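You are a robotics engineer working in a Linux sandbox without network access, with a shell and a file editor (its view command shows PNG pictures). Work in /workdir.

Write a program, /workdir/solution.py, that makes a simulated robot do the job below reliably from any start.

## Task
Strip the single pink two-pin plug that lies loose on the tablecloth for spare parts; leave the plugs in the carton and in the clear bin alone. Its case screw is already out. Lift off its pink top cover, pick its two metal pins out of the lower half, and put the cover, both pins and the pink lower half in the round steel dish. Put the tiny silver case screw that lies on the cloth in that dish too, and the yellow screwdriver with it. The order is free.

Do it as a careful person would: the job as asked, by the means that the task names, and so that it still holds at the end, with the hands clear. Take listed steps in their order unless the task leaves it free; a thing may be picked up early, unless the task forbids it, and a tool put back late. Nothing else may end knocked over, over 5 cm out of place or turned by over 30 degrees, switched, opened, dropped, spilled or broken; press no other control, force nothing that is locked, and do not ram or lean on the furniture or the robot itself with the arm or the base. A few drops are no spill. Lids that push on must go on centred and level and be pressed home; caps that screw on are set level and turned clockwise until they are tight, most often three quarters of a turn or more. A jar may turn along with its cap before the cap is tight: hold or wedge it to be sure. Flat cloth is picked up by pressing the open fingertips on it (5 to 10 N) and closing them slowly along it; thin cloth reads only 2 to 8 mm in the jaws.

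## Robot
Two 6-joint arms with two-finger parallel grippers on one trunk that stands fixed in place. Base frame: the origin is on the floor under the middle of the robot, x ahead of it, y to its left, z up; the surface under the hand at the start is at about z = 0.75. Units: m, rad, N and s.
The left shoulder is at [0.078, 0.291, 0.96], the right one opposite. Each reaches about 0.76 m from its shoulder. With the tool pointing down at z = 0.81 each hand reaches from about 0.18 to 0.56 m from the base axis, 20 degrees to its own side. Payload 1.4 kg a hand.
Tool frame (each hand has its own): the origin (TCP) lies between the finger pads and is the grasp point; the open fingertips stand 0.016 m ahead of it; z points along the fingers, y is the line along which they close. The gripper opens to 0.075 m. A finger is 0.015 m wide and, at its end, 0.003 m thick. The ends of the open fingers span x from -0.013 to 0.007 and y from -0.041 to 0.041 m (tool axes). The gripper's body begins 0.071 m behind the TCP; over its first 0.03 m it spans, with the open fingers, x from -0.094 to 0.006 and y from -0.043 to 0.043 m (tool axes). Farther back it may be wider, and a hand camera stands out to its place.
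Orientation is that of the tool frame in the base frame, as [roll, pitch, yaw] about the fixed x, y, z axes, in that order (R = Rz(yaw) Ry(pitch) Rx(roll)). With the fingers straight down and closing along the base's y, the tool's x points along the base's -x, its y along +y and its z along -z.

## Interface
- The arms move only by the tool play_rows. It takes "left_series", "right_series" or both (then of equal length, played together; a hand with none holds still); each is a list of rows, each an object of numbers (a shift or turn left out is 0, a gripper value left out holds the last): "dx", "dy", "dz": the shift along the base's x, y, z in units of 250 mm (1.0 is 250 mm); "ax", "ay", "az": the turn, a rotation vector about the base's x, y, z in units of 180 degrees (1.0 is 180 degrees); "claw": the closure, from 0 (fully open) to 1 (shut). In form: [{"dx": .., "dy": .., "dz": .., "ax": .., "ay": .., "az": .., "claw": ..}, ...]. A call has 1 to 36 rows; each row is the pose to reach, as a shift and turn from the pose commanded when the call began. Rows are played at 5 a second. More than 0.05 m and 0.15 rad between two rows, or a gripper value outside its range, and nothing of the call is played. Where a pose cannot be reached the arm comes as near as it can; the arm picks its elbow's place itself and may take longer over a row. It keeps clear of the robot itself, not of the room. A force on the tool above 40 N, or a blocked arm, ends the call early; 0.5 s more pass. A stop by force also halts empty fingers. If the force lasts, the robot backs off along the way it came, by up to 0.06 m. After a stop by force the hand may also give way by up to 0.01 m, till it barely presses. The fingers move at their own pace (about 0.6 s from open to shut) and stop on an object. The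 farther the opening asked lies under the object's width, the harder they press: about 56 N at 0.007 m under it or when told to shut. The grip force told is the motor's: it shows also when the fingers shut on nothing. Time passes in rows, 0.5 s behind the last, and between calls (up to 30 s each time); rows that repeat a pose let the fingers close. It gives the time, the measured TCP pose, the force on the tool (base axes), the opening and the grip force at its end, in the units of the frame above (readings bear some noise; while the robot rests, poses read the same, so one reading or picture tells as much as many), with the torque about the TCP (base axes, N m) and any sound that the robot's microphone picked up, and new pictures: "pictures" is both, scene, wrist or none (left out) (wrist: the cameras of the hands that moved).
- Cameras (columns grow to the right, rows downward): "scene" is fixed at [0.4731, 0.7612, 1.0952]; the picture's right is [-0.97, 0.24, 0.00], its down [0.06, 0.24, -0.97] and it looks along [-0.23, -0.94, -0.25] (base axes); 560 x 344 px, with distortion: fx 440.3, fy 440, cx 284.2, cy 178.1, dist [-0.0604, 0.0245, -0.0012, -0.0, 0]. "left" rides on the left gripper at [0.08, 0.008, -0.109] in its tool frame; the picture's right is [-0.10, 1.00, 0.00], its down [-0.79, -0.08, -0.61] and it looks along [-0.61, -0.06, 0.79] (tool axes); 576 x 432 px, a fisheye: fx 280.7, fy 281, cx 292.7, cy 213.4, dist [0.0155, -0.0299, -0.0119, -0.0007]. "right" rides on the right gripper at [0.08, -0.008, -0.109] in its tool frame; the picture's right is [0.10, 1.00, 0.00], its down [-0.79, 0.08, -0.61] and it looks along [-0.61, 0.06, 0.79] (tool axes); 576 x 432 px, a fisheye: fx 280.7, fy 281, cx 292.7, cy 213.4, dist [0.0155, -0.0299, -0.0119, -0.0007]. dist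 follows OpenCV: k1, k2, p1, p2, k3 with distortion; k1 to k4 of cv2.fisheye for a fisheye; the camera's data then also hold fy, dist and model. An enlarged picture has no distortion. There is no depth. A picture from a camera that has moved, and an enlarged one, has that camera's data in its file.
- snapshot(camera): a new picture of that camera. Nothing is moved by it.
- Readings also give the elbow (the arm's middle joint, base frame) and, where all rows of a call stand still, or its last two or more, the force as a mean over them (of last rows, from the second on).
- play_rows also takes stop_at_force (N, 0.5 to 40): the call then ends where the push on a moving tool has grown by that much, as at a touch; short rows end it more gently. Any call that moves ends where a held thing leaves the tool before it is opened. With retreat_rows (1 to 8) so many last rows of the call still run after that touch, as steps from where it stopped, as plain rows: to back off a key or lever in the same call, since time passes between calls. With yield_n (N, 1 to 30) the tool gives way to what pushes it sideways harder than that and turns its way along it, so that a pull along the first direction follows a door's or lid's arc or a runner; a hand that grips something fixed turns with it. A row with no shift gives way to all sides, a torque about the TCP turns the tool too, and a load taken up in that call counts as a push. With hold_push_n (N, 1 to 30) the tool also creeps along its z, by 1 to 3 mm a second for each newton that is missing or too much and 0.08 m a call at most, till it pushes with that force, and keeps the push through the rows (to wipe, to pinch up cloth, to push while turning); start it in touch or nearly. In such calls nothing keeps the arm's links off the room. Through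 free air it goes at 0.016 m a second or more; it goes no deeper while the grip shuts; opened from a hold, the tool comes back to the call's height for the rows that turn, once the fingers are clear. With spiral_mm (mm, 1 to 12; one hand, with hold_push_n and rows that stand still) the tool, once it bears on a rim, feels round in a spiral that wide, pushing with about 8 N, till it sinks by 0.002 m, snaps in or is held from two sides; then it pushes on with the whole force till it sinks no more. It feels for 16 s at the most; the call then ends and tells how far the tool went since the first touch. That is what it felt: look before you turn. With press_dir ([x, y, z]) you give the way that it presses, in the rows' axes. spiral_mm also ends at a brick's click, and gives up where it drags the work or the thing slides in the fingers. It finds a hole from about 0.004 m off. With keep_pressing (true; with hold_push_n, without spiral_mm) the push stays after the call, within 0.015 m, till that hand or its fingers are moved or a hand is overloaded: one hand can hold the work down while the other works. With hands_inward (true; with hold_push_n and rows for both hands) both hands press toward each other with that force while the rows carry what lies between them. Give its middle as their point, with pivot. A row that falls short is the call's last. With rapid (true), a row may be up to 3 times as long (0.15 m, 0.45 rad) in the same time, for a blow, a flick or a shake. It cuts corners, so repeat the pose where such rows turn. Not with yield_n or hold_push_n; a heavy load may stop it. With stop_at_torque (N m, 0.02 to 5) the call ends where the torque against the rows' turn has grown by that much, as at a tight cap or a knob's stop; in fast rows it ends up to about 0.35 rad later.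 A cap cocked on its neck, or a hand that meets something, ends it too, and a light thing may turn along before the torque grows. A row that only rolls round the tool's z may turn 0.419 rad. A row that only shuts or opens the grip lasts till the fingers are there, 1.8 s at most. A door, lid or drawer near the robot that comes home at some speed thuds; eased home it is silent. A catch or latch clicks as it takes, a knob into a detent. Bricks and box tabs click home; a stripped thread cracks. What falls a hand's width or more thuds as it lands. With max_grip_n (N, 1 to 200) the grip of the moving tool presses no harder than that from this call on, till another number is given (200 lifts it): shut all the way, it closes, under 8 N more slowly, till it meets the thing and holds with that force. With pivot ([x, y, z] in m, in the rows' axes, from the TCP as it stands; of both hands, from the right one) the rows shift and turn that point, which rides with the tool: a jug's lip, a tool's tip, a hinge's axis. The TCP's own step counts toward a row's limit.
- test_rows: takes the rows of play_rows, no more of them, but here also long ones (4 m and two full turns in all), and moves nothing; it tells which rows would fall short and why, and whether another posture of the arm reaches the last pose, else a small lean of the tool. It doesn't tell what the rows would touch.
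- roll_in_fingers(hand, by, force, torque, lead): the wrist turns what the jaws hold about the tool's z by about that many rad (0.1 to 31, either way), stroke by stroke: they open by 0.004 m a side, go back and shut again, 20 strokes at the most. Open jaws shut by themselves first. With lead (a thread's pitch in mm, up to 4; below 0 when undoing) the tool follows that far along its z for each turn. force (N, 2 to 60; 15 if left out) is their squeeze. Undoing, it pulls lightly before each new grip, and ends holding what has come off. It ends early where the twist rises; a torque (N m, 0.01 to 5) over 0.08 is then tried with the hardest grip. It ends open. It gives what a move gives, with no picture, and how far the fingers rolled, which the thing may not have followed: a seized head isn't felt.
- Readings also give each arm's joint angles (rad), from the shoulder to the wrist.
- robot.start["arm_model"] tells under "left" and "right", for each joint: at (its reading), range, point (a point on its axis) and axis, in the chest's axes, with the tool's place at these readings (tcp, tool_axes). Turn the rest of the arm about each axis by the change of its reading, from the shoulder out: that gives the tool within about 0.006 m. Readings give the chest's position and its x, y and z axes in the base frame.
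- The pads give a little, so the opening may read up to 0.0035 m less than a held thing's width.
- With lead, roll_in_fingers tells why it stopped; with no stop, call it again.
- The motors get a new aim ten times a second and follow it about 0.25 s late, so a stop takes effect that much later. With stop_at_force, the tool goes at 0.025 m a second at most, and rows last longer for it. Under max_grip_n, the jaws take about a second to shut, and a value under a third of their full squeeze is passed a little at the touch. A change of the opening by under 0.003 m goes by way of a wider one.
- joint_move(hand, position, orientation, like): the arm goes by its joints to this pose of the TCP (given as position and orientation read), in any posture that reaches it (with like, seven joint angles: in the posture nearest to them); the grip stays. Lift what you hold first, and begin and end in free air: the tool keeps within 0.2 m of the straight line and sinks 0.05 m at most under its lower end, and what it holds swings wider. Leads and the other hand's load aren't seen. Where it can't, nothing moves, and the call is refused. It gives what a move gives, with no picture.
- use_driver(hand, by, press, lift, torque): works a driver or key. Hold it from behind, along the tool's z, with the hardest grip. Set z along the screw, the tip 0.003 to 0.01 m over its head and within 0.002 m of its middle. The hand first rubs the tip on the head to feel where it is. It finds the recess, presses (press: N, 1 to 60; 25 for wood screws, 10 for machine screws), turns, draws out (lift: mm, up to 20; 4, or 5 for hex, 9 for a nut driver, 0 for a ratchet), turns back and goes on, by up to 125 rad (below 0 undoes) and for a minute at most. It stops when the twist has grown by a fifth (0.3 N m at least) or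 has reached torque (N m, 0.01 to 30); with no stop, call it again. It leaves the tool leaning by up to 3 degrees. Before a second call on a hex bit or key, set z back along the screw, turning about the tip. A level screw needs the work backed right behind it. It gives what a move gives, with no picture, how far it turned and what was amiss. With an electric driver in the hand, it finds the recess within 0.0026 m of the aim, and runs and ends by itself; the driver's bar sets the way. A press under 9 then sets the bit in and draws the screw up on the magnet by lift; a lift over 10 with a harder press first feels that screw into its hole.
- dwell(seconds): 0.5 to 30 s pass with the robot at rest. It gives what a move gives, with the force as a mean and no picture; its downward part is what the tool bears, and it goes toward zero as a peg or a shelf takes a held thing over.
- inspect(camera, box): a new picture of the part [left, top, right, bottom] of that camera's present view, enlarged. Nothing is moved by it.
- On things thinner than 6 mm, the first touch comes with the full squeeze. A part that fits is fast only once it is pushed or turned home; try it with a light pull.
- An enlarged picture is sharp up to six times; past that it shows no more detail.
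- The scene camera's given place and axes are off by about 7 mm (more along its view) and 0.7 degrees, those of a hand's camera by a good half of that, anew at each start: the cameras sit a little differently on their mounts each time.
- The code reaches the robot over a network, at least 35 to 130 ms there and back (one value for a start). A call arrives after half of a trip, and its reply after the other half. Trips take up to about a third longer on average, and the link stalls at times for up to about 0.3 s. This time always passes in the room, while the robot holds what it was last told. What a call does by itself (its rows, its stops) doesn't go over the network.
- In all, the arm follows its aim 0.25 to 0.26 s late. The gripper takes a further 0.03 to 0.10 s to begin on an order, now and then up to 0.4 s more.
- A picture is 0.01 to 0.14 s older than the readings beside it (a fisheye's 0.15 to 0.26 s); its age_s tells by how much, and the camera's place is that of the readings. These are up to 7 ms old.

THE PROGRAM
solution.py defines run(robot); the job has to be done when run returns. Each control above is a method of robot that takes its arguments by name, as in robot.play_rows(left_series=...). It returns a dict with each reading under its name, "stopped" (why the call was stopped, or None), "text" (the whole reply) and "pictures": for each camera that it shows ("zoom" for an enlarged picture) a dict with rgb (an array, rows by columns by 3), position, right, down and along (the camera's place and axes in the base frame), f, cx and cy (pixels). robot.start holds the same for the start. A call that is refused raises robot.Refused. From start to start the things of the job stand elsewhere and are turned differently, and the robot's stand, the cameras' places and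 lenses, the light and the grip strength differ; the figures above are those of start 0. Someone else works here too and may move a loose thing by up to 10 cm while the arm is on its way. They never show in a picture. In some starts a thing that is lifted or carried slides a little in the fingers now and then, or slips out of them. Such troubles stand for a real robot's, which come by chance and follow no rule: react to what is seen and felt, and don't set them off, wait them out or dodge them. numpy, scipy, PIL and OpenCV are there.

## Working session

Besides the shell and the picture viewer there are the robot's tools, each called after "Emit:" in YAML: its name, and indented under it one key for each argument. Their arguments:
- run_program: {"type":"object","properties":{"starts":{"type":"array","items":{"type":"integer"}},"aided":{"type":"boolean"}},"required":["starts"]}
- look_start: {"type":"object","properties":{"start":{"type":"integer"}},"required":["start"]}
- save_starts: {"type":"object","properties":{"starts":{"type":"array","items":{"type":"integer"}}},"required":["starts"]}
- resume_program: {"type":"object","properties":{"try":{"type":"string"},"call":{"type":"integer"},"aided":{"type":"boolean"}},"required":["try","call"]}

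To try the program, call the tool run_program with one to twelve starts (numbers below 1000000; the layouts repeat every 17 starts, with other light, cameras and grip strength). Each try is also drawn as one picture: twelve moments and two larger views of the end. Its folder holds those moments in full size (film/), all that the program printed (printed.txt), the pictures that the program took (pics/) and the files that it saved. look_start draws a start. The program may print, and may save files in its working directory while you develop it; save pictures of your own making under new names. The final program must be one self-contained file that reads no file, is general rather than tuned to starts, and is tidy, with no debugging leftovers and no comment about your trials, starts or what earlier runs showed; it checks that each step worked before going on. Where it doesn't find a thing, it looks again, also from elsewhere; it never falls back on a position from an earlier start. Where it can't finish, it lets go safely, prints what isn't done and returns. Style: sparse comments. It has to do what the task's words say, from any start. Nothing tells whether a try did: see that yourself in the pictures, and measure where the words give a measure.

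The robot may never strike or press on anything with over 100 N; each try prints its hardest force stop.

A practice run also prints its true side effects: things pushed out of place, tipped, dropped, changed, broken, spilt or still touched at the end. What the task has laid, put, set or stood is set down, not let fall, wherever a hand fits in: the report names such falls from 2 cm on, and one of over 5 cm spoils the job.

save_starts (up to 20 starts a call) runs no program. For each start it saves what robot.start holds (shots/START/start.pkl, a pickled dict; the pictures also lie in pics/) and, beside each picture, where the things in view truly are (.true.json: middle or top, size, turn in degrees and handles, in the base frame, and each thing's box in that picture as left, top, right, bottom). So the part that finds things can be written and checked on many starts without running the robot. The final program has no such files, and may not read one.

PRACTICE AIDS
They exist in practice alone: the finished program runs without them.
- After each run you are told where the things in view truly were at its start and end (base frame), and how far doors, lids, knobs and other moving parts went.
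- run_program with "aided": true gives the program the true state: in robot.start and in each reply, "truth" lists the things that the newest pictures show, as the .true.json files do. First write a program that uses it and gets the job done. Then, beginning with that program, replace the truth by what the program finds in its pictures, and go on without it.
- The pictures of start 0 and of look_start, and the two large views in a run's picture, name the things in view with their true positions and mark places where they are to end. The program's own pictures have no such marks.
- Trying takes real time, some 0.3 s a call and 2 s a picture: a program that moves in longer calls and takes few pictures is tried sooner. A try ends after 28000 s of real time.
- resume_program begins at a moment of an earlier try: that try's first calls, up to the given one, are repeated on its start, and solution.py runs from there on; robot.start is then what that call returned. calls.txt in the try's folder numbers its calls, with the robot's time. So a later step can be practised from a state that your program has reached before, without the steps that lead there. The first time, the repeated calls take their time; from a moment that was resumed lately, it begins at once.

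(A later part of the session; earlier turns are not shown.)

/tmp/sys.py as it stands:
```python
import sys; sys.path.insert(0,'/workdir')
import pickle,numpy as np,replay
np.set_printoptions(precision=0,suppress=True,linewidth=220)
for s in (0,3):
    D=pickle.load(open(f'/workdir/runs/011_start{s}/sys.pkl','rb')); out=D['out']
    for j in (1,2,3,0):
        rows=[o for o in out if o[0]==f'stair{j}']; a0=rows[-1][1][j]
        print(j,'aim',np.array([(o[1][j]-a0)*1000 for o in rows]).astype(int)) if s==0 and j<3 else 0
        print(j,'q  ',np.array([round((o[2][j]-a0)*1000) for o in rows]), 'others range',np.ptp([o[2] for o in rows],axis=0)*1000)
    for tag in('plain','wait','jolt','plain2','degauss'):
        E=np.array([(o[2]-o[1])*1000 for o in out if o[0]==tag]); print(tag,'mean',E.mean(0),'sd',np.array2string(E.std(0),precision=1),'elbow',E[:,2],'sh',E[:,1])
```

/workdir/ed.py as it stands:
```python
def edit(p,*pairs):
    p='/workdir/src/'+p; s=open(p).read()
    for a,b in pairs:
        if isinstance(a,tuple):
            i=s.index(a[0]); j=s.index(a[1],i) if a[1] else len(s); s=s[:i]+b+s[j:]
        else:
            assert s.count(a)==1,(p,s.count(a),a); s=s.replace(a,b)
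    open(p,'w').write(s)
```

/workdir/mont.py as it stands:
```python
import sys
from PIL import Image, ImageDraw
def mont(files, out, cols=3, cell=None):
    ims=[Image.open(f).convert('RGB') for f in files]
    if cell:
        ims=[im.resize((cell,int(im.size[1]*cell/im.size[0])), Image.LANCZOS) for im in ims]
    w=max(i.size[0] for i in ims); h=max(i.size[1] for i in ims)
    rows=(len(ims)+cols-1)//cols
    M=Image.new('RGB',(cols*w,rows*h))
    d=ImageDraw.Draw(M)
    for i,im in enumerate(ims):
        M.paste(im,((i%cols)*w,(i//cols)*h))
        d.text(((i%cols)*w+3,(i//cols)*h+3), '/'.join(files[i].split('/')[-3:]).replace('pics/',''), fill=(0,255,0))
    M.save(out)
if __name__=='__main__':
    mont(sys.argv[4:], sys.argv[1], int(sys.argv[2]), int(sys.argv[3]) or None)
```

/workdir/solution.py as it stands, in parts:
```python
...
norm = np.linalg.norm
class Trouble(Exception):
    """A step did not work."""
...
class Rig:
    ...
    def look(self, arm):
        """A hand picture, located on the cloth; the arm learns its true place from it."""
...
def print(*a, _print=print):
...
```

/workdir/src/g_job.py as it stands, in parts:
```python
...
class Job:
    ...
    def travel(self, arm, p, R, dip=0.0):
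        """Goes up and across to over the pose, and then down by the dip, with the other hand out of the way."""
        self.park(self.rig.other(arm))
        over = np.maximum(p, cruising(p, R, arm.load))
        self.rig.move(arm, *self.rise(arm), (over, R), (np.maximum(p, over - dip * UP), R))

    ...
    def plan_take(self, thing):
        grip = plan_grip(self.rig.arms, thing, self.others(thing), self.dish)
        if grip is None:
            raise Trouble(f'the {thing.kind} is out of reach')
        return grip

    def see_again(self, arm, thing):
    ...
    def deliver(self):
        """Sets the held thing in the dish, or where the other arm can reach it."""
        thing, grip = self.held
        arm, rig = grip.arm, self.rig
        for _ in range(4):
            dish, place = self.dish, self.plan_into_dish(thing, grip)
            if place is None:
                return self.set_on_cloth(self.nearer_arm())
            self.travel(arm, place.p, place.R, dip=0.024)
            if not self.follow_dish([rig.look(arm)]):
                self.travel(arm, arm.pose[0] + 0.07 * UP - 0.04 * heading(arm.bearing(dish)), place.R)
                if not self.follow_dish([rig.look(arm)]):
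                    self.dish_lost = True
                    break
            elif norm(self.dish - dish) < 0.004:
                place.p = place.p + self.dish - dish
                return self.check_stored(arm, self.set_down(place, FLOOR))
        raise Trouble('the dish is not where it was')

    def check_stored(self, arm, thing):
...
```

View /tmp/pv.png

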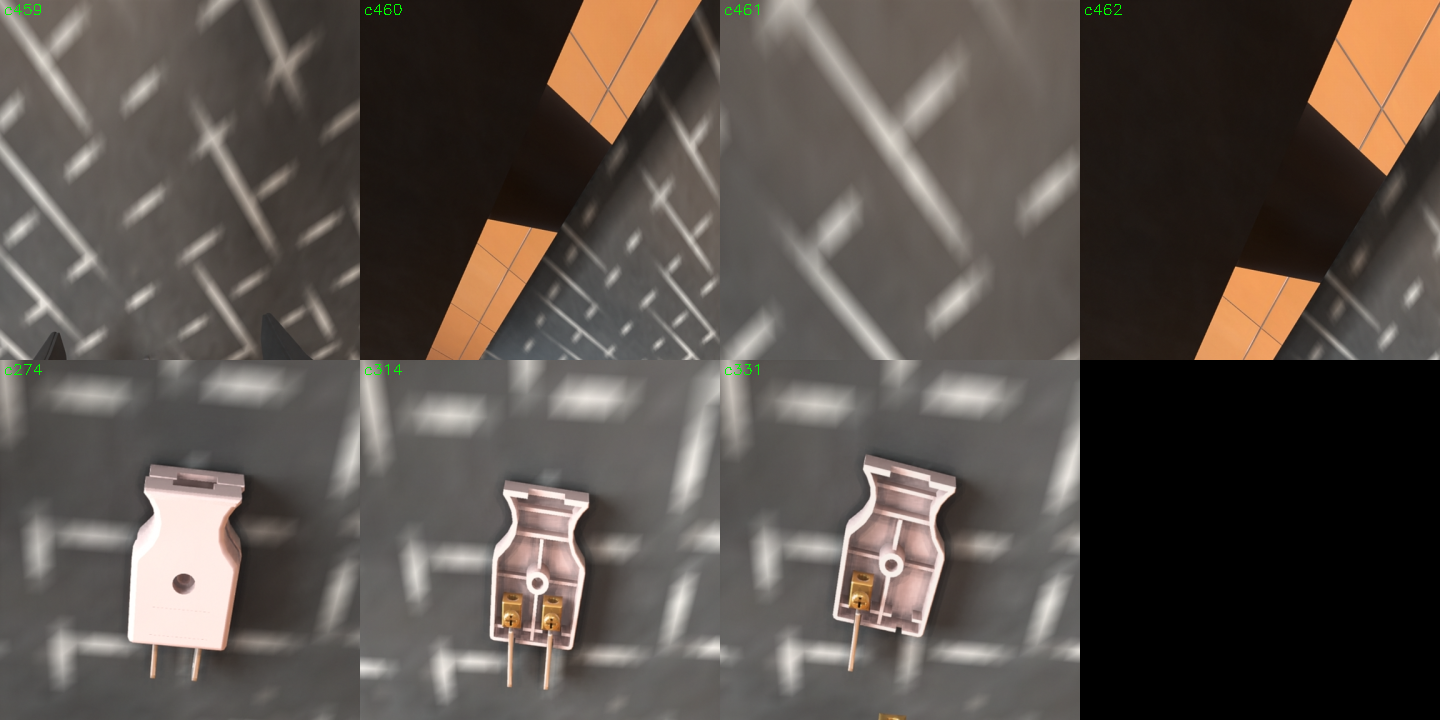

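```bash
cd /workdir && python3 - <<'E'
from ed import edit
edit('g_job.py',
("""        if grip is None:
            raise Trouble(f'the {thing.kind} is out of reach')
""","""        if grip is None:
            self.lying.remove(thing)
            raise Trouble(f'the {thing.kind} is out of reach')
"""))
E
python3 final.py; cp solution.py final_036.py; rm -rf src_036; cp -r src src_036; wc -l solution.py; grep -n "debug\|truth\|open(\|pickle\|DEV" solution.py; head -30 solution.py; grep -n "#" solution.py
```

```text
unused: set()
undefined: set()
unused in place_view {'self'}
unused in rise {'self'}
unused in attempt {'self'}
1757 lines
1756 solution.py
"""Strips the loose plug and puts its parts, its screw and the screwdriver in the steel dish.

The arms' readings are only roughly true, so every hand picture is located on a map of the
tablecloth's pattern. Things and fingertips are measured in that map's frame.
"""
import copy

import cv2
import numpy as np
from scipy.optimize import least_squares, minimize
from scipy.spatial.transform import Rotation

TABLE = 0.75
UP = np.array([0.0, 0.0, 1.0])
norm = np.linalg.norm


class Trouble(Exception):
    """A step did not work."""


def turn(vector):
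    return Rotation.from_rotvec(vector).as_matrix()


def turn_between(a, b):
    """The rotation vector that takes the axes a to the axes b."""
    return Rotation.from_matrix(b @ np.swapaxes(a, -1, -2)).as_rotvec()


204:# Error model: joint offsets, sag per N m, turn and shift of the shoulder and of the camera's mount.
210:# A finger's height above its end, front, back and thickness; and its outline as the hand's camera sees it.
325:        # Near a straight elbow, small joint torques read as large forces, which stop the arm.
590:        # A smaller map has smaller misses; that must not count as a better fit.
620:# Boxes (from x, to x, half width, bottom, top) about the place where a thing is gripped.
621:# A shell is the cover or the lower half by itself.
906:# Poses of the left hand (x, y, z, yaw, pitch); the right hand's are mirrored.
1093:# The soft arms may hang two centimetres under their aim while they travel.
1097:# For each shape: the ways to hold it (place along it, turn, width, cost), the height of the pads' middle
1098:# and of the fingertips over its base, the most that the fingers may lean sideways, and the squeeze.
1236:# What goes in the dish, in order: the places for each kind, along and across the screwdriver's lane.
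1244:# The kinds to put away, and the searches (reach, twist of the hand) for what is lacking. Later rounds
1245:# take what the cover held in, and find what lay hidden against other things.
1322:    # Moving about
1352:    # Finding things
1470:    # Handling things
1516:        # A blade is too thin to show in the width of the jaws; pictures tell whether it came along.
```

Emit:
run_program:
  starts: [663170,277866,787833,843833,892404,785849,693710]

```text
start 663170: the program ran to its end; ended at 414 s after 294 calls; force stops 0; side effects: none; picture: runs/036_start663170/film.png
truly, at the start (base frame, m): plug cover middle [0.449, 0.014, 0.762], turned -90.0 degrees; parts dish top [0.418, -0.151, 0.764], turned -167.0 degrees; plug pin middle [0.564, -0.075, 0.754], turned 134.0 degrees; plug pin middle [0.52, 0.038, 0.754], turned -160.0 degrees; upper-row plug middle [0.449, 0.014, 0.754], turned -90.0 degrees; yellow screwdriver middle [0.398, 0.188, 0.759], turned -155.0 degrees; steel parts dish middle [0.418, -0.151, 0.771], turned -167.0 degrees; remote control middle [0.579, 0.42, 0.761], turned -92.0 degrees
truly, at the end (base frame, m): plug cover middle [0.432, -0.183, 0.768], turned -68.0 degrees; parts dish top [0.418, -0.151, 0.764], turned -167.0 degrees; plug pin middle [0.443, -0.147, 0.768], turned 119.0 degrees; plug pin middle [0.431, -0.123, 0.768], turned -144.0 degrees; upper-row plug middle [0.394, -0.129, 0.768], turned -50.0 degrees; case screw middle [0.447, -0.151, 0.766], turned 70.0 degrees; yellow screwdriver middle [0.429, -0.134, 0.784], turned 39.0 degrees; remote control middle [0.579, 0.42, 0.761], turned -92.0 degrees; steel parts dish middle [0.418, -0.151, 0.771], turned -167.0 degrees;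 terminal screw middle [0.452, -0.142, 0.772], turned to 0.0 degrees (shut 720.0, open 0.0); terminal screw middle [0.425, -0.115, 0.772], turned to 0.0 degrees (shut 720.0, open 0.0)
truly, parts that move: terminal screw turns from 720 (shut) to 0 (open) degrees: 0 at the start, 0 to 0 on the way, -0 at the end; wide carton flap turns from 0 (shut) to 120 (open) degrees: 214 at the start, 214 to 214 on the way, 214 at the end; carton lock tab turns from 0 (shut) to 120 (open) degrees: 165 at the start, 165 to 165 on the way, 165 at the end; previous channel key slides from 0 (shut) to 1 (open) mm: -0 at the start, -0 to -0 on the way, -0 at the end; next channel key slides from 0 (shut) to 1 (open) mm: -0 at the start, -0 to -0 on the way, -0 at the end; volume down key slides from 0 (shut) to 1 (open) mm: -0 at the start, -0 to -0 on the way, -0 at the end; volume up key slides from 0 (shut) to 1 (open) mm: -0 at the start, -0 to -0 on the way, -0 at the end; terminal screw turns from 720 (shut) to 0 (open) degrees: 0 at the start, 0 to 0 on the way, 0 at the end
Everything is in the dish.

start 277866: the program ran to its end; ended at 362 s after 269 calls; force stops 0; side effects: none; picture: runs/036_start277866/film.png
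truly, at the start (base frame, m): plug cover middle [0.461, 0.0, 0.762], turned -90.0 degrees; parts dish top [0.523, -0.185, 0.764], turned -12.0 degrees; plug pin middle [0.534, -0.07, 0.754], turned 111.0 degrees; plug pin middle [0.402, -0.088, 0.754], turned 168.0 degrees; upper-row plug middle [0.461, 0.0, 0.754], turned -90.0 degrees; yellow screwdriver middle [0.391, 0.17, 0.759], turned -91.0 degrees; steel parts dish middle [0.523, -0.185, 0.771], turned -12.0 degrees
truly, at the end (base frame, m): plug cover middle [0.51, -0.155, 0.768], turned -45.0 degrees; parts dish top [0.523, -0.185, 0.764], turned -12.0 degrees; plug pin middle [0.507, -0.213, 0.768], turned 93.0 degrees; plug pin middle [0.489, -0.191, 0.768], turned 162.0 degrees; upper-row plug middle [0.552, -0.203, 0.768], turned -50.0 degrees; case screw middle [0.504, -0.188, 0.766], turned -92.0 degrees; yellow screwdriver middle [0.511, -0.199, 0.784], turned -135.0 degrees; terminal screw middle [0.517, -0.213, 0.772], turned to -0.0 degrees (shut 720.0, open 0.0); terminal screw middle [0.493, -0.182, 0.772], turned to 0.0 degrees (shut 720.0, open 0.0); steel parts dish middle [0.523, -0.185, 0.771], turned -12.0 degrees
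truly, parts that move: terminal screw turns from 720 (shut) to 0 (open) degrees: 0 at the start, 0 to 0 on the way, 0 at the end; terminal screw turns from 720 (shut) to 0 (open) degrees: 0 at the start, 0 to 0 on the way, 0 at the end; carton lock tab turns from 0 (shut) to 120 (open) degrees: 165 at the start, 165 to 165 on the way, 165 at the end; wide carton flap turns from 0 (shut) to 120 (open) degrees: 214 at the start, 214 to 214 on the way, 214 at the end; previous channel key slides from 0 (shut) to 1 (open) mm: -0 at the start, -0 to -0 on the way, -0 at the end; next channel key slides from 0 (shut) to 1 (open) mm: -0 at the start, -0 to -0 on the way, -0 at the end; volume down key slides from 0 (shut) to 1 (open) mm: -0 at the start, -0 to -0 on the way, -0 at the end; volume up key slides from 0 (shut) to 1 (open) mm: -0 at the start, -0 to -0 on the way, -0 at the end
Everything is in the dish.

start 787833: the program ran to its end; ended at 463 s after 323 calls; force stops 0; side effects: none; picture: runs/036_start787833/film.png
truly, at the start (base frame, m): plug cover middle [0.449, 0.122, 0.762], turned -90.0 degrees; parts dish top [0.411, -0.203, 0.764], turned -69.0 degrees; plug pin middle [0.504, 0.159, 0.754], turned 91.0 degrees; plug pin middle [0.539, -0.003, 0.754], turned 131.0 degrees; upper-row plug middle [0.449, 0.122, 0.754], turned -90.0 degrees; yellow screwdriver middle [0.358, 0.403, 0.759], turned 179.0 degrees; steel parts dish middle [0.411, -0.203, 0.771], turned -69.0 degrees
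truly, at the end (base frame, m): plug cover middle [0.39, -0.172, 0.768], turned -155.0 degrees; parts dish top [0.411, -0.203, 0.764], turned -69.0 degrees; plug pin middle [0.425, -0.174, 0.768], turned 44.0 degrees; plug pin middle [0.443, -0.212, 0.768], turned 125.0 degrees; upper-row plug middle [0.42, -0.234, 0.768], turned -125.0 degrees; case screw middle [0.432, -0.194, 0.766], turned 86.0 degrees; yellow screwdriver middle [0.422, -0.188, 0.784], turned 32.0 degrees; steel parts dish middle [0.411, -0.203, 0.771], turned -69.0 degrees; terminal screw middle [0.451, -0.206, 0.772], turned to 0.0 degrees (shut 720.0, open 0.0); terminal screw middle [0.432, -0.181, 0.772], turned to 0.0 degrees (shut 720.0, open 0.0); remote control middle [0.579, 0.52, 0.761], turned -92.0 degrees
truly, parts that move: terminal screw turns from 720 (shut) to 0 (open) degrees: 0 at the start, 0 to 0 on the way, 0 at the end; previous channel key slides from 0 (shut) to 1 (open) mm: -0 at the start, -0 to -0 on the way, -0 at the end; next channel key slides from 0 (shut) to 1 (open) mm: -0 at the start, -0 to -0 on the way, -0 at the end; carton lock tab turns from 0 (shut) to 120 (open) degrees: 165 at the start, 165 to 165 on the way, 165 at the end; wide carton flap turns from 0 (shut) to 120 (open) degrees: 214 at the start, 214 to 214 on the way, 214 at the end; narrow carton flap turns from 0 (shut) to 120 (open) degrees: 103 at the start, 103 to 103 on the way, 103 at the end; terminal screw turns from 720 (shut) to 0 (open) degrees: 0 at the start, 0 to 0 on the way, 0 at the end; terminal screw turns from 720 (shut) to 0 (open) degrees: 0 at the start, 0 to 0 on the way, 0 at the end
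Everything is in the dish.

start 843833: the program ran to its end; ended at 384 s after 266 calls; force stops 0; side effects: none; picture: runs/036_start843833/film.png
truly, at the start (base frame, m): plug cover middle [0.409, 0.0, 0.762], turned -90.0 degrees; parts dish top [0.372, -0.173, 0.764], turned -148.0 degrees; plug pin middle [0.436, 0.077, 0.754], turned 51.0 degrees; plug pin middle [0.482, -0.027, 0.754], turned 38.0 degrees; upper-row plug middle [0.409, 0.0, 0.754], turned -90.0 degrees; yellow screwdriver middle [0.45, 0.287, 0.759], turned 50.0 degrees; steel parts dish middle [0.372, -0.173, 0.771], turned -148.0 degrees
truly, at the end (base frame, m): plug cover middle [0.343, -0.191, 0.768], turned -134.0 degrees; parts dish top [0.372, -0.173, 0.764], turned -148.0 degrees; plug pin middle [0.402, -0.184, 0.768], turned -154.0 degrees; plug pin middle [0.379, -0.2, 0.768], turned 104.0 degrees; upper-row plug middle [0.393, -0.144, 0.768], turned -134.0 degrees; case screw middle [0.386, -0.174, 0.766], turned 107.0 degrees; yellow screwdriver middle [0.373, -0.189, 0.784], turned -60.0 degrees; terminal screw middle [0.389, -0.198, 0.772], turned to 0.0 degrees (shut 720.0, open 0.0); steel parts dish middle [0.372, -0.173, 0.771], turned -148.0 degrees; terminal screw middle [0.398, -0.175, 0.772], turned to 0.1 degrees (shut 720.0, open 0.0); remote control middle [0.629, 0.47, 0.761], turned -92.0 degrees
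truly, parts that move: terminal screw turns from 720 (shut) to 0 (open) degrees: 0 at the start, 0 to 0.1 on the way, 0.1 at the end; previous channel key slides from 0 (shut) to 1 (open) mm: -0 at the start, -0 to -0 on the way, -0 at the end; next channel key slides from 0 (shut) to 1 (open) mm: -0 at the start, -0 to -0 on the way, -0 at the end; volume down key slides from 0 (shut) to 1 (open) mm: -0 at the start, -0 to -0 on the way, -0 at the end; volume up key slides from 0 (shut) to 1 (open) mm: -0 at the start, -0 to -0 on the way, -0 at the end; carton lock tab turns from 0 (shut) to 120 (open) degrees: 165 at the start, 165 to 165 on the way, 165 at the end; wide carton flap turns from 0 (shut) to 120 (open) degrees: 214 at the start, 214 to 214 on the way, 214 at the end; terminal screw turns from 720 (shut) to 0 (open) degrees: 0 at the start, 0 to 0 on the way, 0 at the end
Everything is in the dish.

start 892404: the program ran to its end; ended at 462 s after 327 calls; force stops 0; side effects: none; picture: runs/036_start892404/film.png
truly, at the start (base frame, m): plug cover middle [0.499, -0.043, 0.762], turned -90.0 degrees; parts dish top [0.386, -0.281, 0.764], turned 53.0 degrees; plug pin middle [0.451, 0.008, 0.754], turned -89.0 degrees; upper-row plug middle [0.499, -0.043, 0.754], turned -90.0 degrees; yellow screwdriver middle [0.488, 0.219, 0.759], turned 55.0 degrees; steel parts dish middle [0.386, -0.281, 0.771], turned 53.0 degrees
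truly, at the end (base frame, m): plug cover middle [0.356, -0.299, 0.768], turned -128.0 degrees; parts dish top [0.386, -0.281, 0.764], turned 53.0 degrees; plug pin middle [0.4, -0.306, 0.768], turned 114.0 degrees; plug pin middle [0.415, -0.289, 0.766], turned -62.0 degrees; upper-row plug middle [0.396, -0.249, 0.768], turned -130.0 degrees; case screw middle [0.398, -0.292, 0.766], turned -41.0 degrees; yellow screwdriver middle [0.399, -0.29, 0.784], turned -37.0 degrees; steel parts dish middle [0.386, -0.281, 0.771], turned 53.0 degrees; terminal screw middle [0.414, -0.278, 0.767], turned to 0.0 degrees (shut 720.0, open 0.0); previous channel key middle [0.633, 0.507, 0.772], slid to -0.0 (shut 0.0, open 0.001); remote control middle [0.629, 0.52, 0.761], turned -92.0 degrees; volume down key middle [0.634, 0.533, 0.772], slid to -0.0 (shut 0.0, open 0.001); next channel key middle [0.646, 0.507, 0.772], slid to -0.0 (shut 0.0, open 0.001); volume up key middle [0.647, 0.533, 0.772], slid to -0.0 (shut 0.0, open 0.001)
truly, parts that move: terminal screw turns from 720 (shut) to 0 (open) degrees: 0 at the start, 0 to 0.1 on the way, 0 at the end; carton lock tab turns from 0 (shut) to 120 (open) degrees: 165 at the start, 165 to 165 on the way, 165 at the end; wide carton flap turns from 0 (shut) to 120 (open) degrees: 214 at the start, 214 to 214 on the way, 214 at the end; narrow carton flap turns from 0 (shut) to 120 (open) degrees: 103 at the start, 103 to 103 on the way, 103 at the end; previous channel key slides from 0 (shut) to 1 (open) mm: -0 at the start, -0 to -0 on the way, -0 at the end; next channel key slides from 0 (shut) to 1 (open) mm: -0 at the start, -0 to -0 on the way, -0 at the end; volume up key slides from 0 (shut) to 1 (open) mm: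 -0 at the start, -0 to -0 on the way, -0 at the end; remote power key slides from 0 (shut) to 1 (open) mm: -0 at the start, -0 to -0 on the way, -0 at the end
the dish is not where it was
Everything is in the dish.

start 785849: the program ran to its end; ended at 358 s after 274 calls; force stops 0; side effects: none; picture: runs/036_start785849/film.png
truly, at the start (base frame, m): plug cover middle [0.38, 0.254, 0.762], turned -45.0 degrees; parts dish top [0.452, 0.014, 0.764], turned -27.0 degrees; plug pin middle [0.463, 0.389, 0.754], turned 66.0 degrees; plug pin middle [0.379, 0.341, 0.754], turned -174.0 degrees; upper-row plug middle [0.38, 0.254, 0.754], turned -45.0 degrees; yellow screwdriver middle [0.282, 0.442, 0.759], turned -100.0 degrees; steel parts dish middle [0.452, 0.014, 0.771], turned -27.0 degrees
truly, at the end (base frame, m): plug cover middle [0.426, 0.037, 0.768], turned -55.0 degrees; parts dish top [0.452, 0.014, 0.764], turned -27.0 degrees; plug pin middle [0.484, 0.022, 0.768], turned -19.0 degrees; plug pin middle [0.465, 0.039, 0.768], turned 110.0 degrees; upper-row plug middle [0.465, -0.019, 0.768], turned -48.0 degrees; case screw middle [0.45, 0.02, 0.766], turned 50.0 degrees; yellow screwdriver middle [0.465, 0.029, 0.784], turned 39.0 degrees; hex nut middle [0.376, 0.257, 0.751], turned -43.0 degrees; remote control middle [0.111, 0.706, 0.761], turned -46.0 degrees; wide carton flap middle [0.388, 0.744, 0.841], turned to 214.0 degrees (shut 0.0, open 120.0); carton lock tab middle [0.496, 0.667, 0.803], turned to 165.0 degrees (shut 0.0, open 120.0); new pink plug middle [0.431, 0.744, 0.803], turned -13.0 degrees; new pink plug middle [0.46, 0.738, 0.803], turned -13.0 degrees; new pink plug middle [0.488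, 0.732, 0.803], turned -13.0 degrees; new pink plug middle [0.516, 0.725, 0.803], turned -13.0 degrees; narrow carton flap middle [0.587, 0.671, 0.865], turned to 103.0 degrees (shut 0.0, open 120.0)
truly, parts that move: terminal screw turns from 720 (shut) to 0 (open) degrees: 0 at the start, 0 to 0 on the way, 0 at the end; carton lock tab turns from 0 (shut) to 120 (open) degrees: 165 at the start, 165 to 165 on the way, 165 at the end; narrow carton flap turns from 0 (shut) to 120 (open) degrees: 103 at the start, 103 to 103 on the way, 103 at the end; red wire root turns from -90 (shut) to 90 (open) degrees: -0 at the start, -0 to -0 on the way, -0 at the end; red wire turns from -90 (shut) to 90 (open) degrees: -0 at the start, -0 to -0 on the way, -0 at the end; wide carton flap turns from 0 (shut) to 120 (open) degrees: 214 at the start, 214 to 214 on the way, 214 at the end; white wire turns from -90 (shut) to 90 (open) degrees: -0 at the start, -0 to -0 on the way, -0 at the end; previous channel key slides from 0 (shut) to 1 (open) mm: -0 at the start, -0 to -0 on the way, -0 at the end
Everything is in the dish.

start 693710: the program ran to its end; ended at 382 s after 292 calls; force stops 0; side effects: none; picture: runs/036_start693710/film.png
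truly, at the start (base frame, m): plug cover middle [0.355, 0.285, 0.762], turned -45.0 degrees; parts dish top [0.434, 0.028, 0.764], turned 148.0 degrees; plug pin middle [0.427, 0.27, 0.754], turned -98.0 degrees; plug pin middle [0.245, 0.299, 0.754], turned 38.0 degrees; upper-row plug middle [0.355, 0.285, 0.754], turned -45.0 degrees; case screw middle [0.214, 0.276, 0.757], turned -89.0 degrees; yellow screwdriver middle [0.365, 0.476, 0.759], turned 69.0 degrees; steel parts dish middle [0.434, 0.028, 0.771], turned 148.0 degrees; carton lock tab middle [0.532, 0.702, 0.803], turned to 165.0 degrees (shut 0.0, open 120.0); wide carton flap middle [0.424, 0.78, 0.841], turned to 214.0 degrees (shut 0.0, open 120.0); previous channel key middle [0.16, 0.736, 0.772], slid to -0.0 (shut 0.0, open 0.001); next channel key middle [0.169, 0.745, 0.772], slid to -0.0 (shut 0.0, open 0.001); remote control middle [0.147, 0.742, 0.761], turned -47.0 degrees; new pink plug middle [0.467, 0.779, 0.803], turned -13.0 degrees; narrow carton flap middle [0.623, 0.707, 0.865], turned to 103.0 degrees (shut 0.0, open 120.0); volume down key middle [0.142, 0.755, 0.772], slid to -0.0 (shut 0.0, open 0.001)
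truly, at the end (base frame, m): plug cover middle [0.409, 0.007, 0.768], turned -124.0 degrees; parts dish top [0.434, 0.028, 0.764], turned 148.0 degrees; plug pin middle [0.466, 0.027, 0.768], turned -149.0 degrees; plug pin middle [0.448, 0.003, 0.768], turned 120.0 degrees; upper-row plug middle [0.441, 0.064, 0.768], turned -123.0 degrees; case screw middle [0.433, 0.02, 0.766], turned -53.0 degrees; yellow screwdriver middle [0.449, 0.019, 0.784], turned -34.0 degrees; carton lock tab middle [0.532, 0.702, 0.803], turned to 165.0 degrees (shut 0.0, open 120.0); new pink plug middle [0.495, 0.773, 0.803], turned -13.0 degrees
truly, parts that move: carton lock tab turns from 0 (shut) to 120 (open) degrees: 165 at the start, 165 to 165 on the way, 165 at the end; wide carton flap turns from 0 (shut) to 120 (open) degrees: 214 at the start, 214 to 214 on the way, 214 at the end; previous channel key slides from 0 (shut) to 1 (open) mm: -0 at the start, -0 to -0 on the way, -0 at the end; next channel key slides from 0 (shut) to 1 (open) mm: -0 at the start, -0 to -0 on the way, -0 at the end; narrow carton flap turns from 0 (shut) to 120 (open) degrees: 103 at the start, 103 to 103 on the way, 103 at the end; volume down key slides from 0 (shut) to 1 (open) mm: -0 at the start, -0 to -0 on the way, -0 at the end; terminal screw turns from 720 (shut) to 0 (open) degrees: 0 at the start, 0 to 0 on the way, 0 at the end; red wire root turns from -90 (shut) to 90 (open) degrees: -0 at the start, -0 to -0 on the way, -0 at the end
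Everything is in the dish.
```

```bash
cd /workdir; ls runs/036_start892404 runs/036_start892404/film; ls runs/036_start892404/pics/*.png | wc -l; head -3 runs/036_start892404/calls.txt | cut -c1-200; ls runs/036_start892404/pics/*.png | sed 's/.*\///;s/.png//' | tr '\n' ' '; python3 mont.py /tmp/end.png 4 380 $(for d in runs/036_*; do ls $d/pics/*zoom.png | tail -1; done)
```

```text
runs/036_start892404:
calls.txt
film
film.png
pics
printed.txt
solution.py

runs/036_start892404/film:
00_0s.png
01_25s.png
02_70s.png
03_95s.png
04_115s.png
05_146s.png
06_175s.png
07_219s.png
08_257s.png
09_319s.png
10_379s.png
11_462s.png
83
1 1.1 s dwell
2 1.2 s snapshot
3 1.3 s inspect
000_left 000_right 000_scene 002_left 003_zoom 004_zoom 005_right 006_zoom 007_zoom 011_left 012_right 015_left 016_right 020_left 021_right 024_left 025_right 030_left 031_right 034_left 035_right 040_left 041_zoom 047_right 048_zoom 052_right 053_zoom 054_zoom 055_zoom 056_zoom 057_zoom 058_zoom 059_zoom 060_zoom 064_right 065_zoom 070_right 085_right 098_right 099_zoom 104_right 105_zoom 110_right 124_right 136_right 137_zoom 142_right 143_zoom 149_right 161_right 172_right 173_zoom 177_right 178_zoom 182_right 217_right 220_right 232_right 233_zoom 237_right 238_zoom 245_right 262_right 273_right 274_zoom 278_right 279_zoom 283_right 297_right 300_right 303_right 307_right 310_right 313_right 316_right 319_right 323_right 334_right 335_zoom 340_right 352_right 363_right 364_zoom 
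```

View /tmp/end.png

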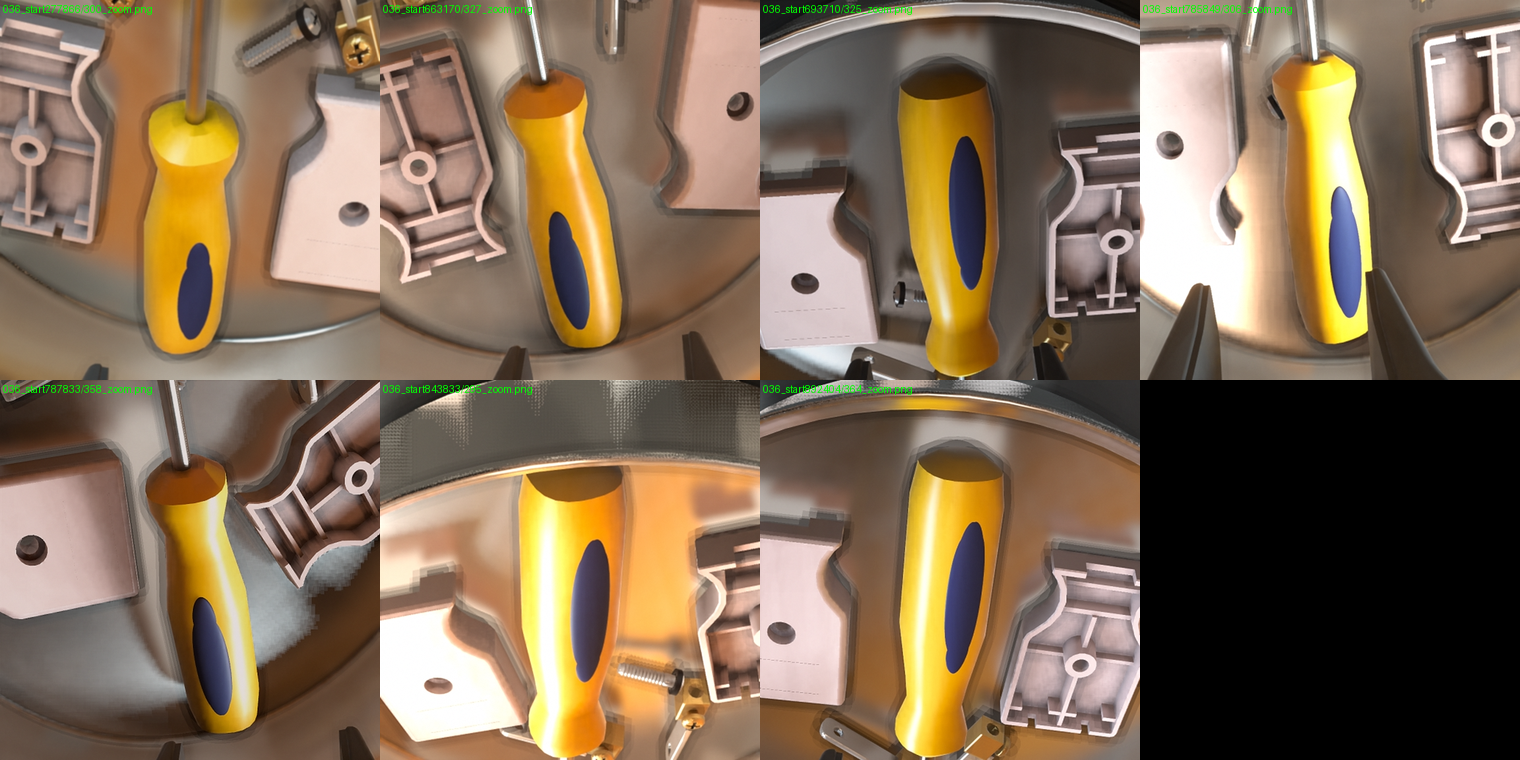

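```bash
cd /workdir/runs/036_start892404/pics && python3 /workdir/mont.py /tmp/m.png 4 380 297_right.png 300_right.png 303_right.png 307_right.png 310_right.png 313_right.png 316_right.png 319_right.png 323_right.png 334_right.png 352_right.png 363_right.png; sed -n '/^class View/,$p' /workdir/src/a_geometry.py | sed -n '/def edge_match/,/^    def \|^def /p'
```

```text
    def edge_match(self, u, soft):
        """For pieces of line, given by their ends' pixels: how well each lies along a sharp edge."""
        if soft not in self.cache:
            sharp, direction = self.sharpness()
            self.cache[soft] = blur(direction * (self.clear * sharp / (sharp + 0.08))[..., None], 0.8 * soft)
        dx, dy = np.moveaxis(u[..., 1, :] - u[..., 0, :], -1, 0)
        edge = sample(self.cache[soft], (u[..., 0, :] + u[..., 1, :]) / 2)
        return (edge[..., 0] * (dy * dy - dx * dx) - edge[..., 1] * 2 * dx * dy) / (dx * dx + dy * dy + 1e-9)
```

View /tmp/m.png

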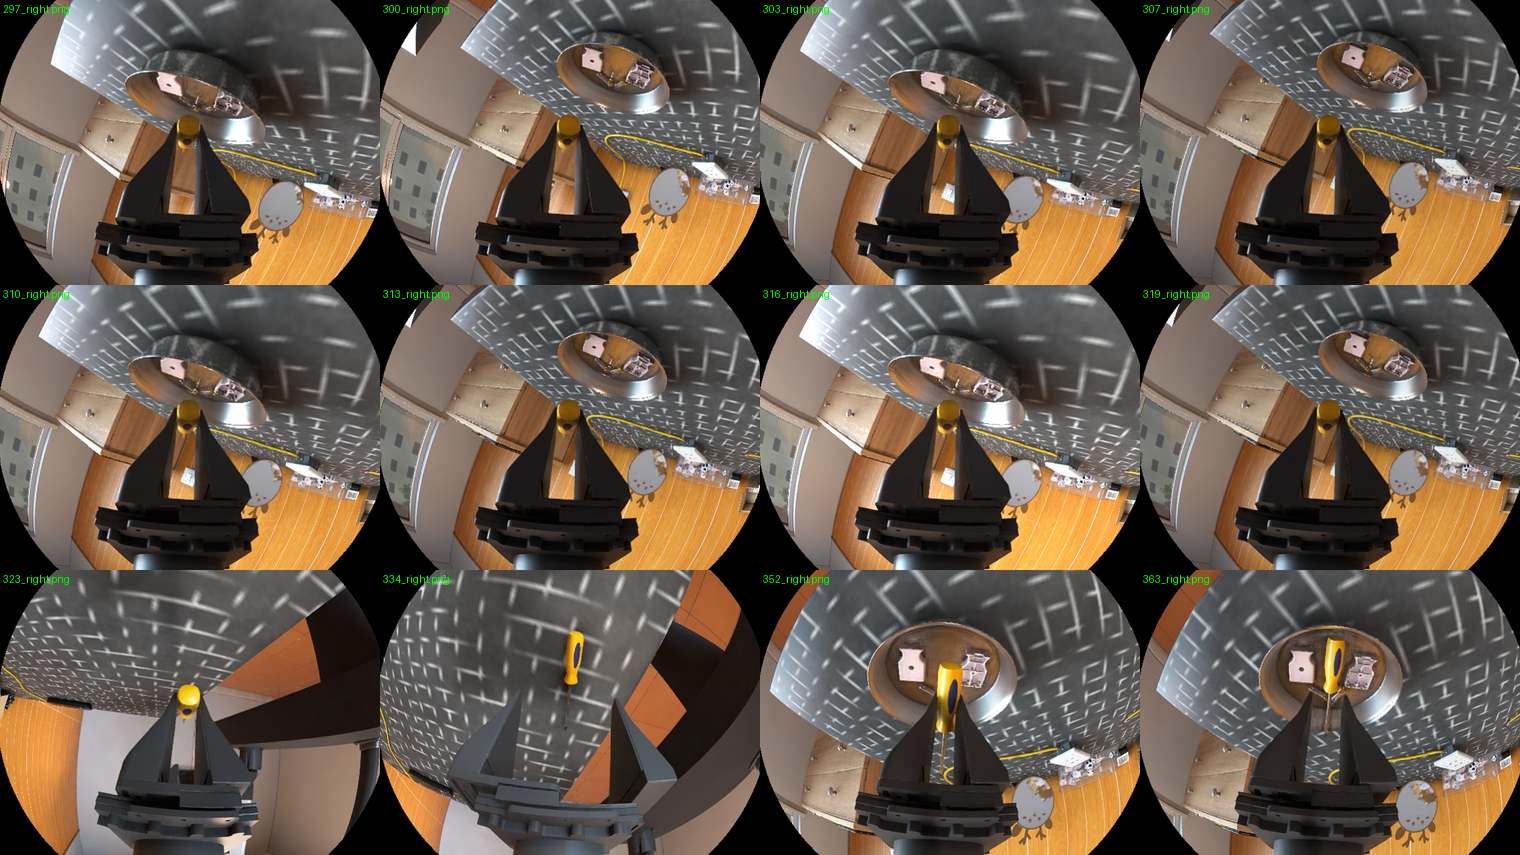

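```bash
cd /workdir && python3 - <<'E'
from ed import edit
edit('g_job.py',
("""                    self.dish_lost = True
                    break
            elif norm(self.dish - dish) < 0.004:
""","""                    self.dish_lost = True
                    break
                if norm(self.dish - dish) < 0.004:
                    self.travel(arm, place.p, place.R, dip=0.024)
                    rig.look(arm)
            if norm(self.dish - dish) < 0.004:
"""))
E
python3 final.py; cp solution.py final_037.py; rm -rf src_037; cp -r src src_037
python3 -c "
import random
random.seed(7)
for l in range(17): print(l, [random.randrange(1000,58000)*17+l for _ in range(3)])"
```

```text
unused: set()
undefined: set()
unused in place_view {'self'}
unused in rise {'self'}
unused in attempt {'self'}
1760 lines
0 [377774, 185062, 456875]
1 [742204, 70789, 97700]
2 [931993, 614025, 121858]
3 [424408, 666284, 81620]
4 [582339, 256194, 58773]
5 [112749, 500128, 482890]
6 [94832, 285130, 118054]
7 [630928, 489964, 82848]
8 [938204, 646977, 154929]
9 [265719, 719585, 716032]
10 [666529, 85928, 659967]
11 [669369, 458943, 72244]
12 [263308, 68896, 637189]
13 [973433, 165372, 339656]
14 [483970, 177715, 619392]
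15 [148238, 653070, 360687]
16 [641205, 926261, 776831]
```

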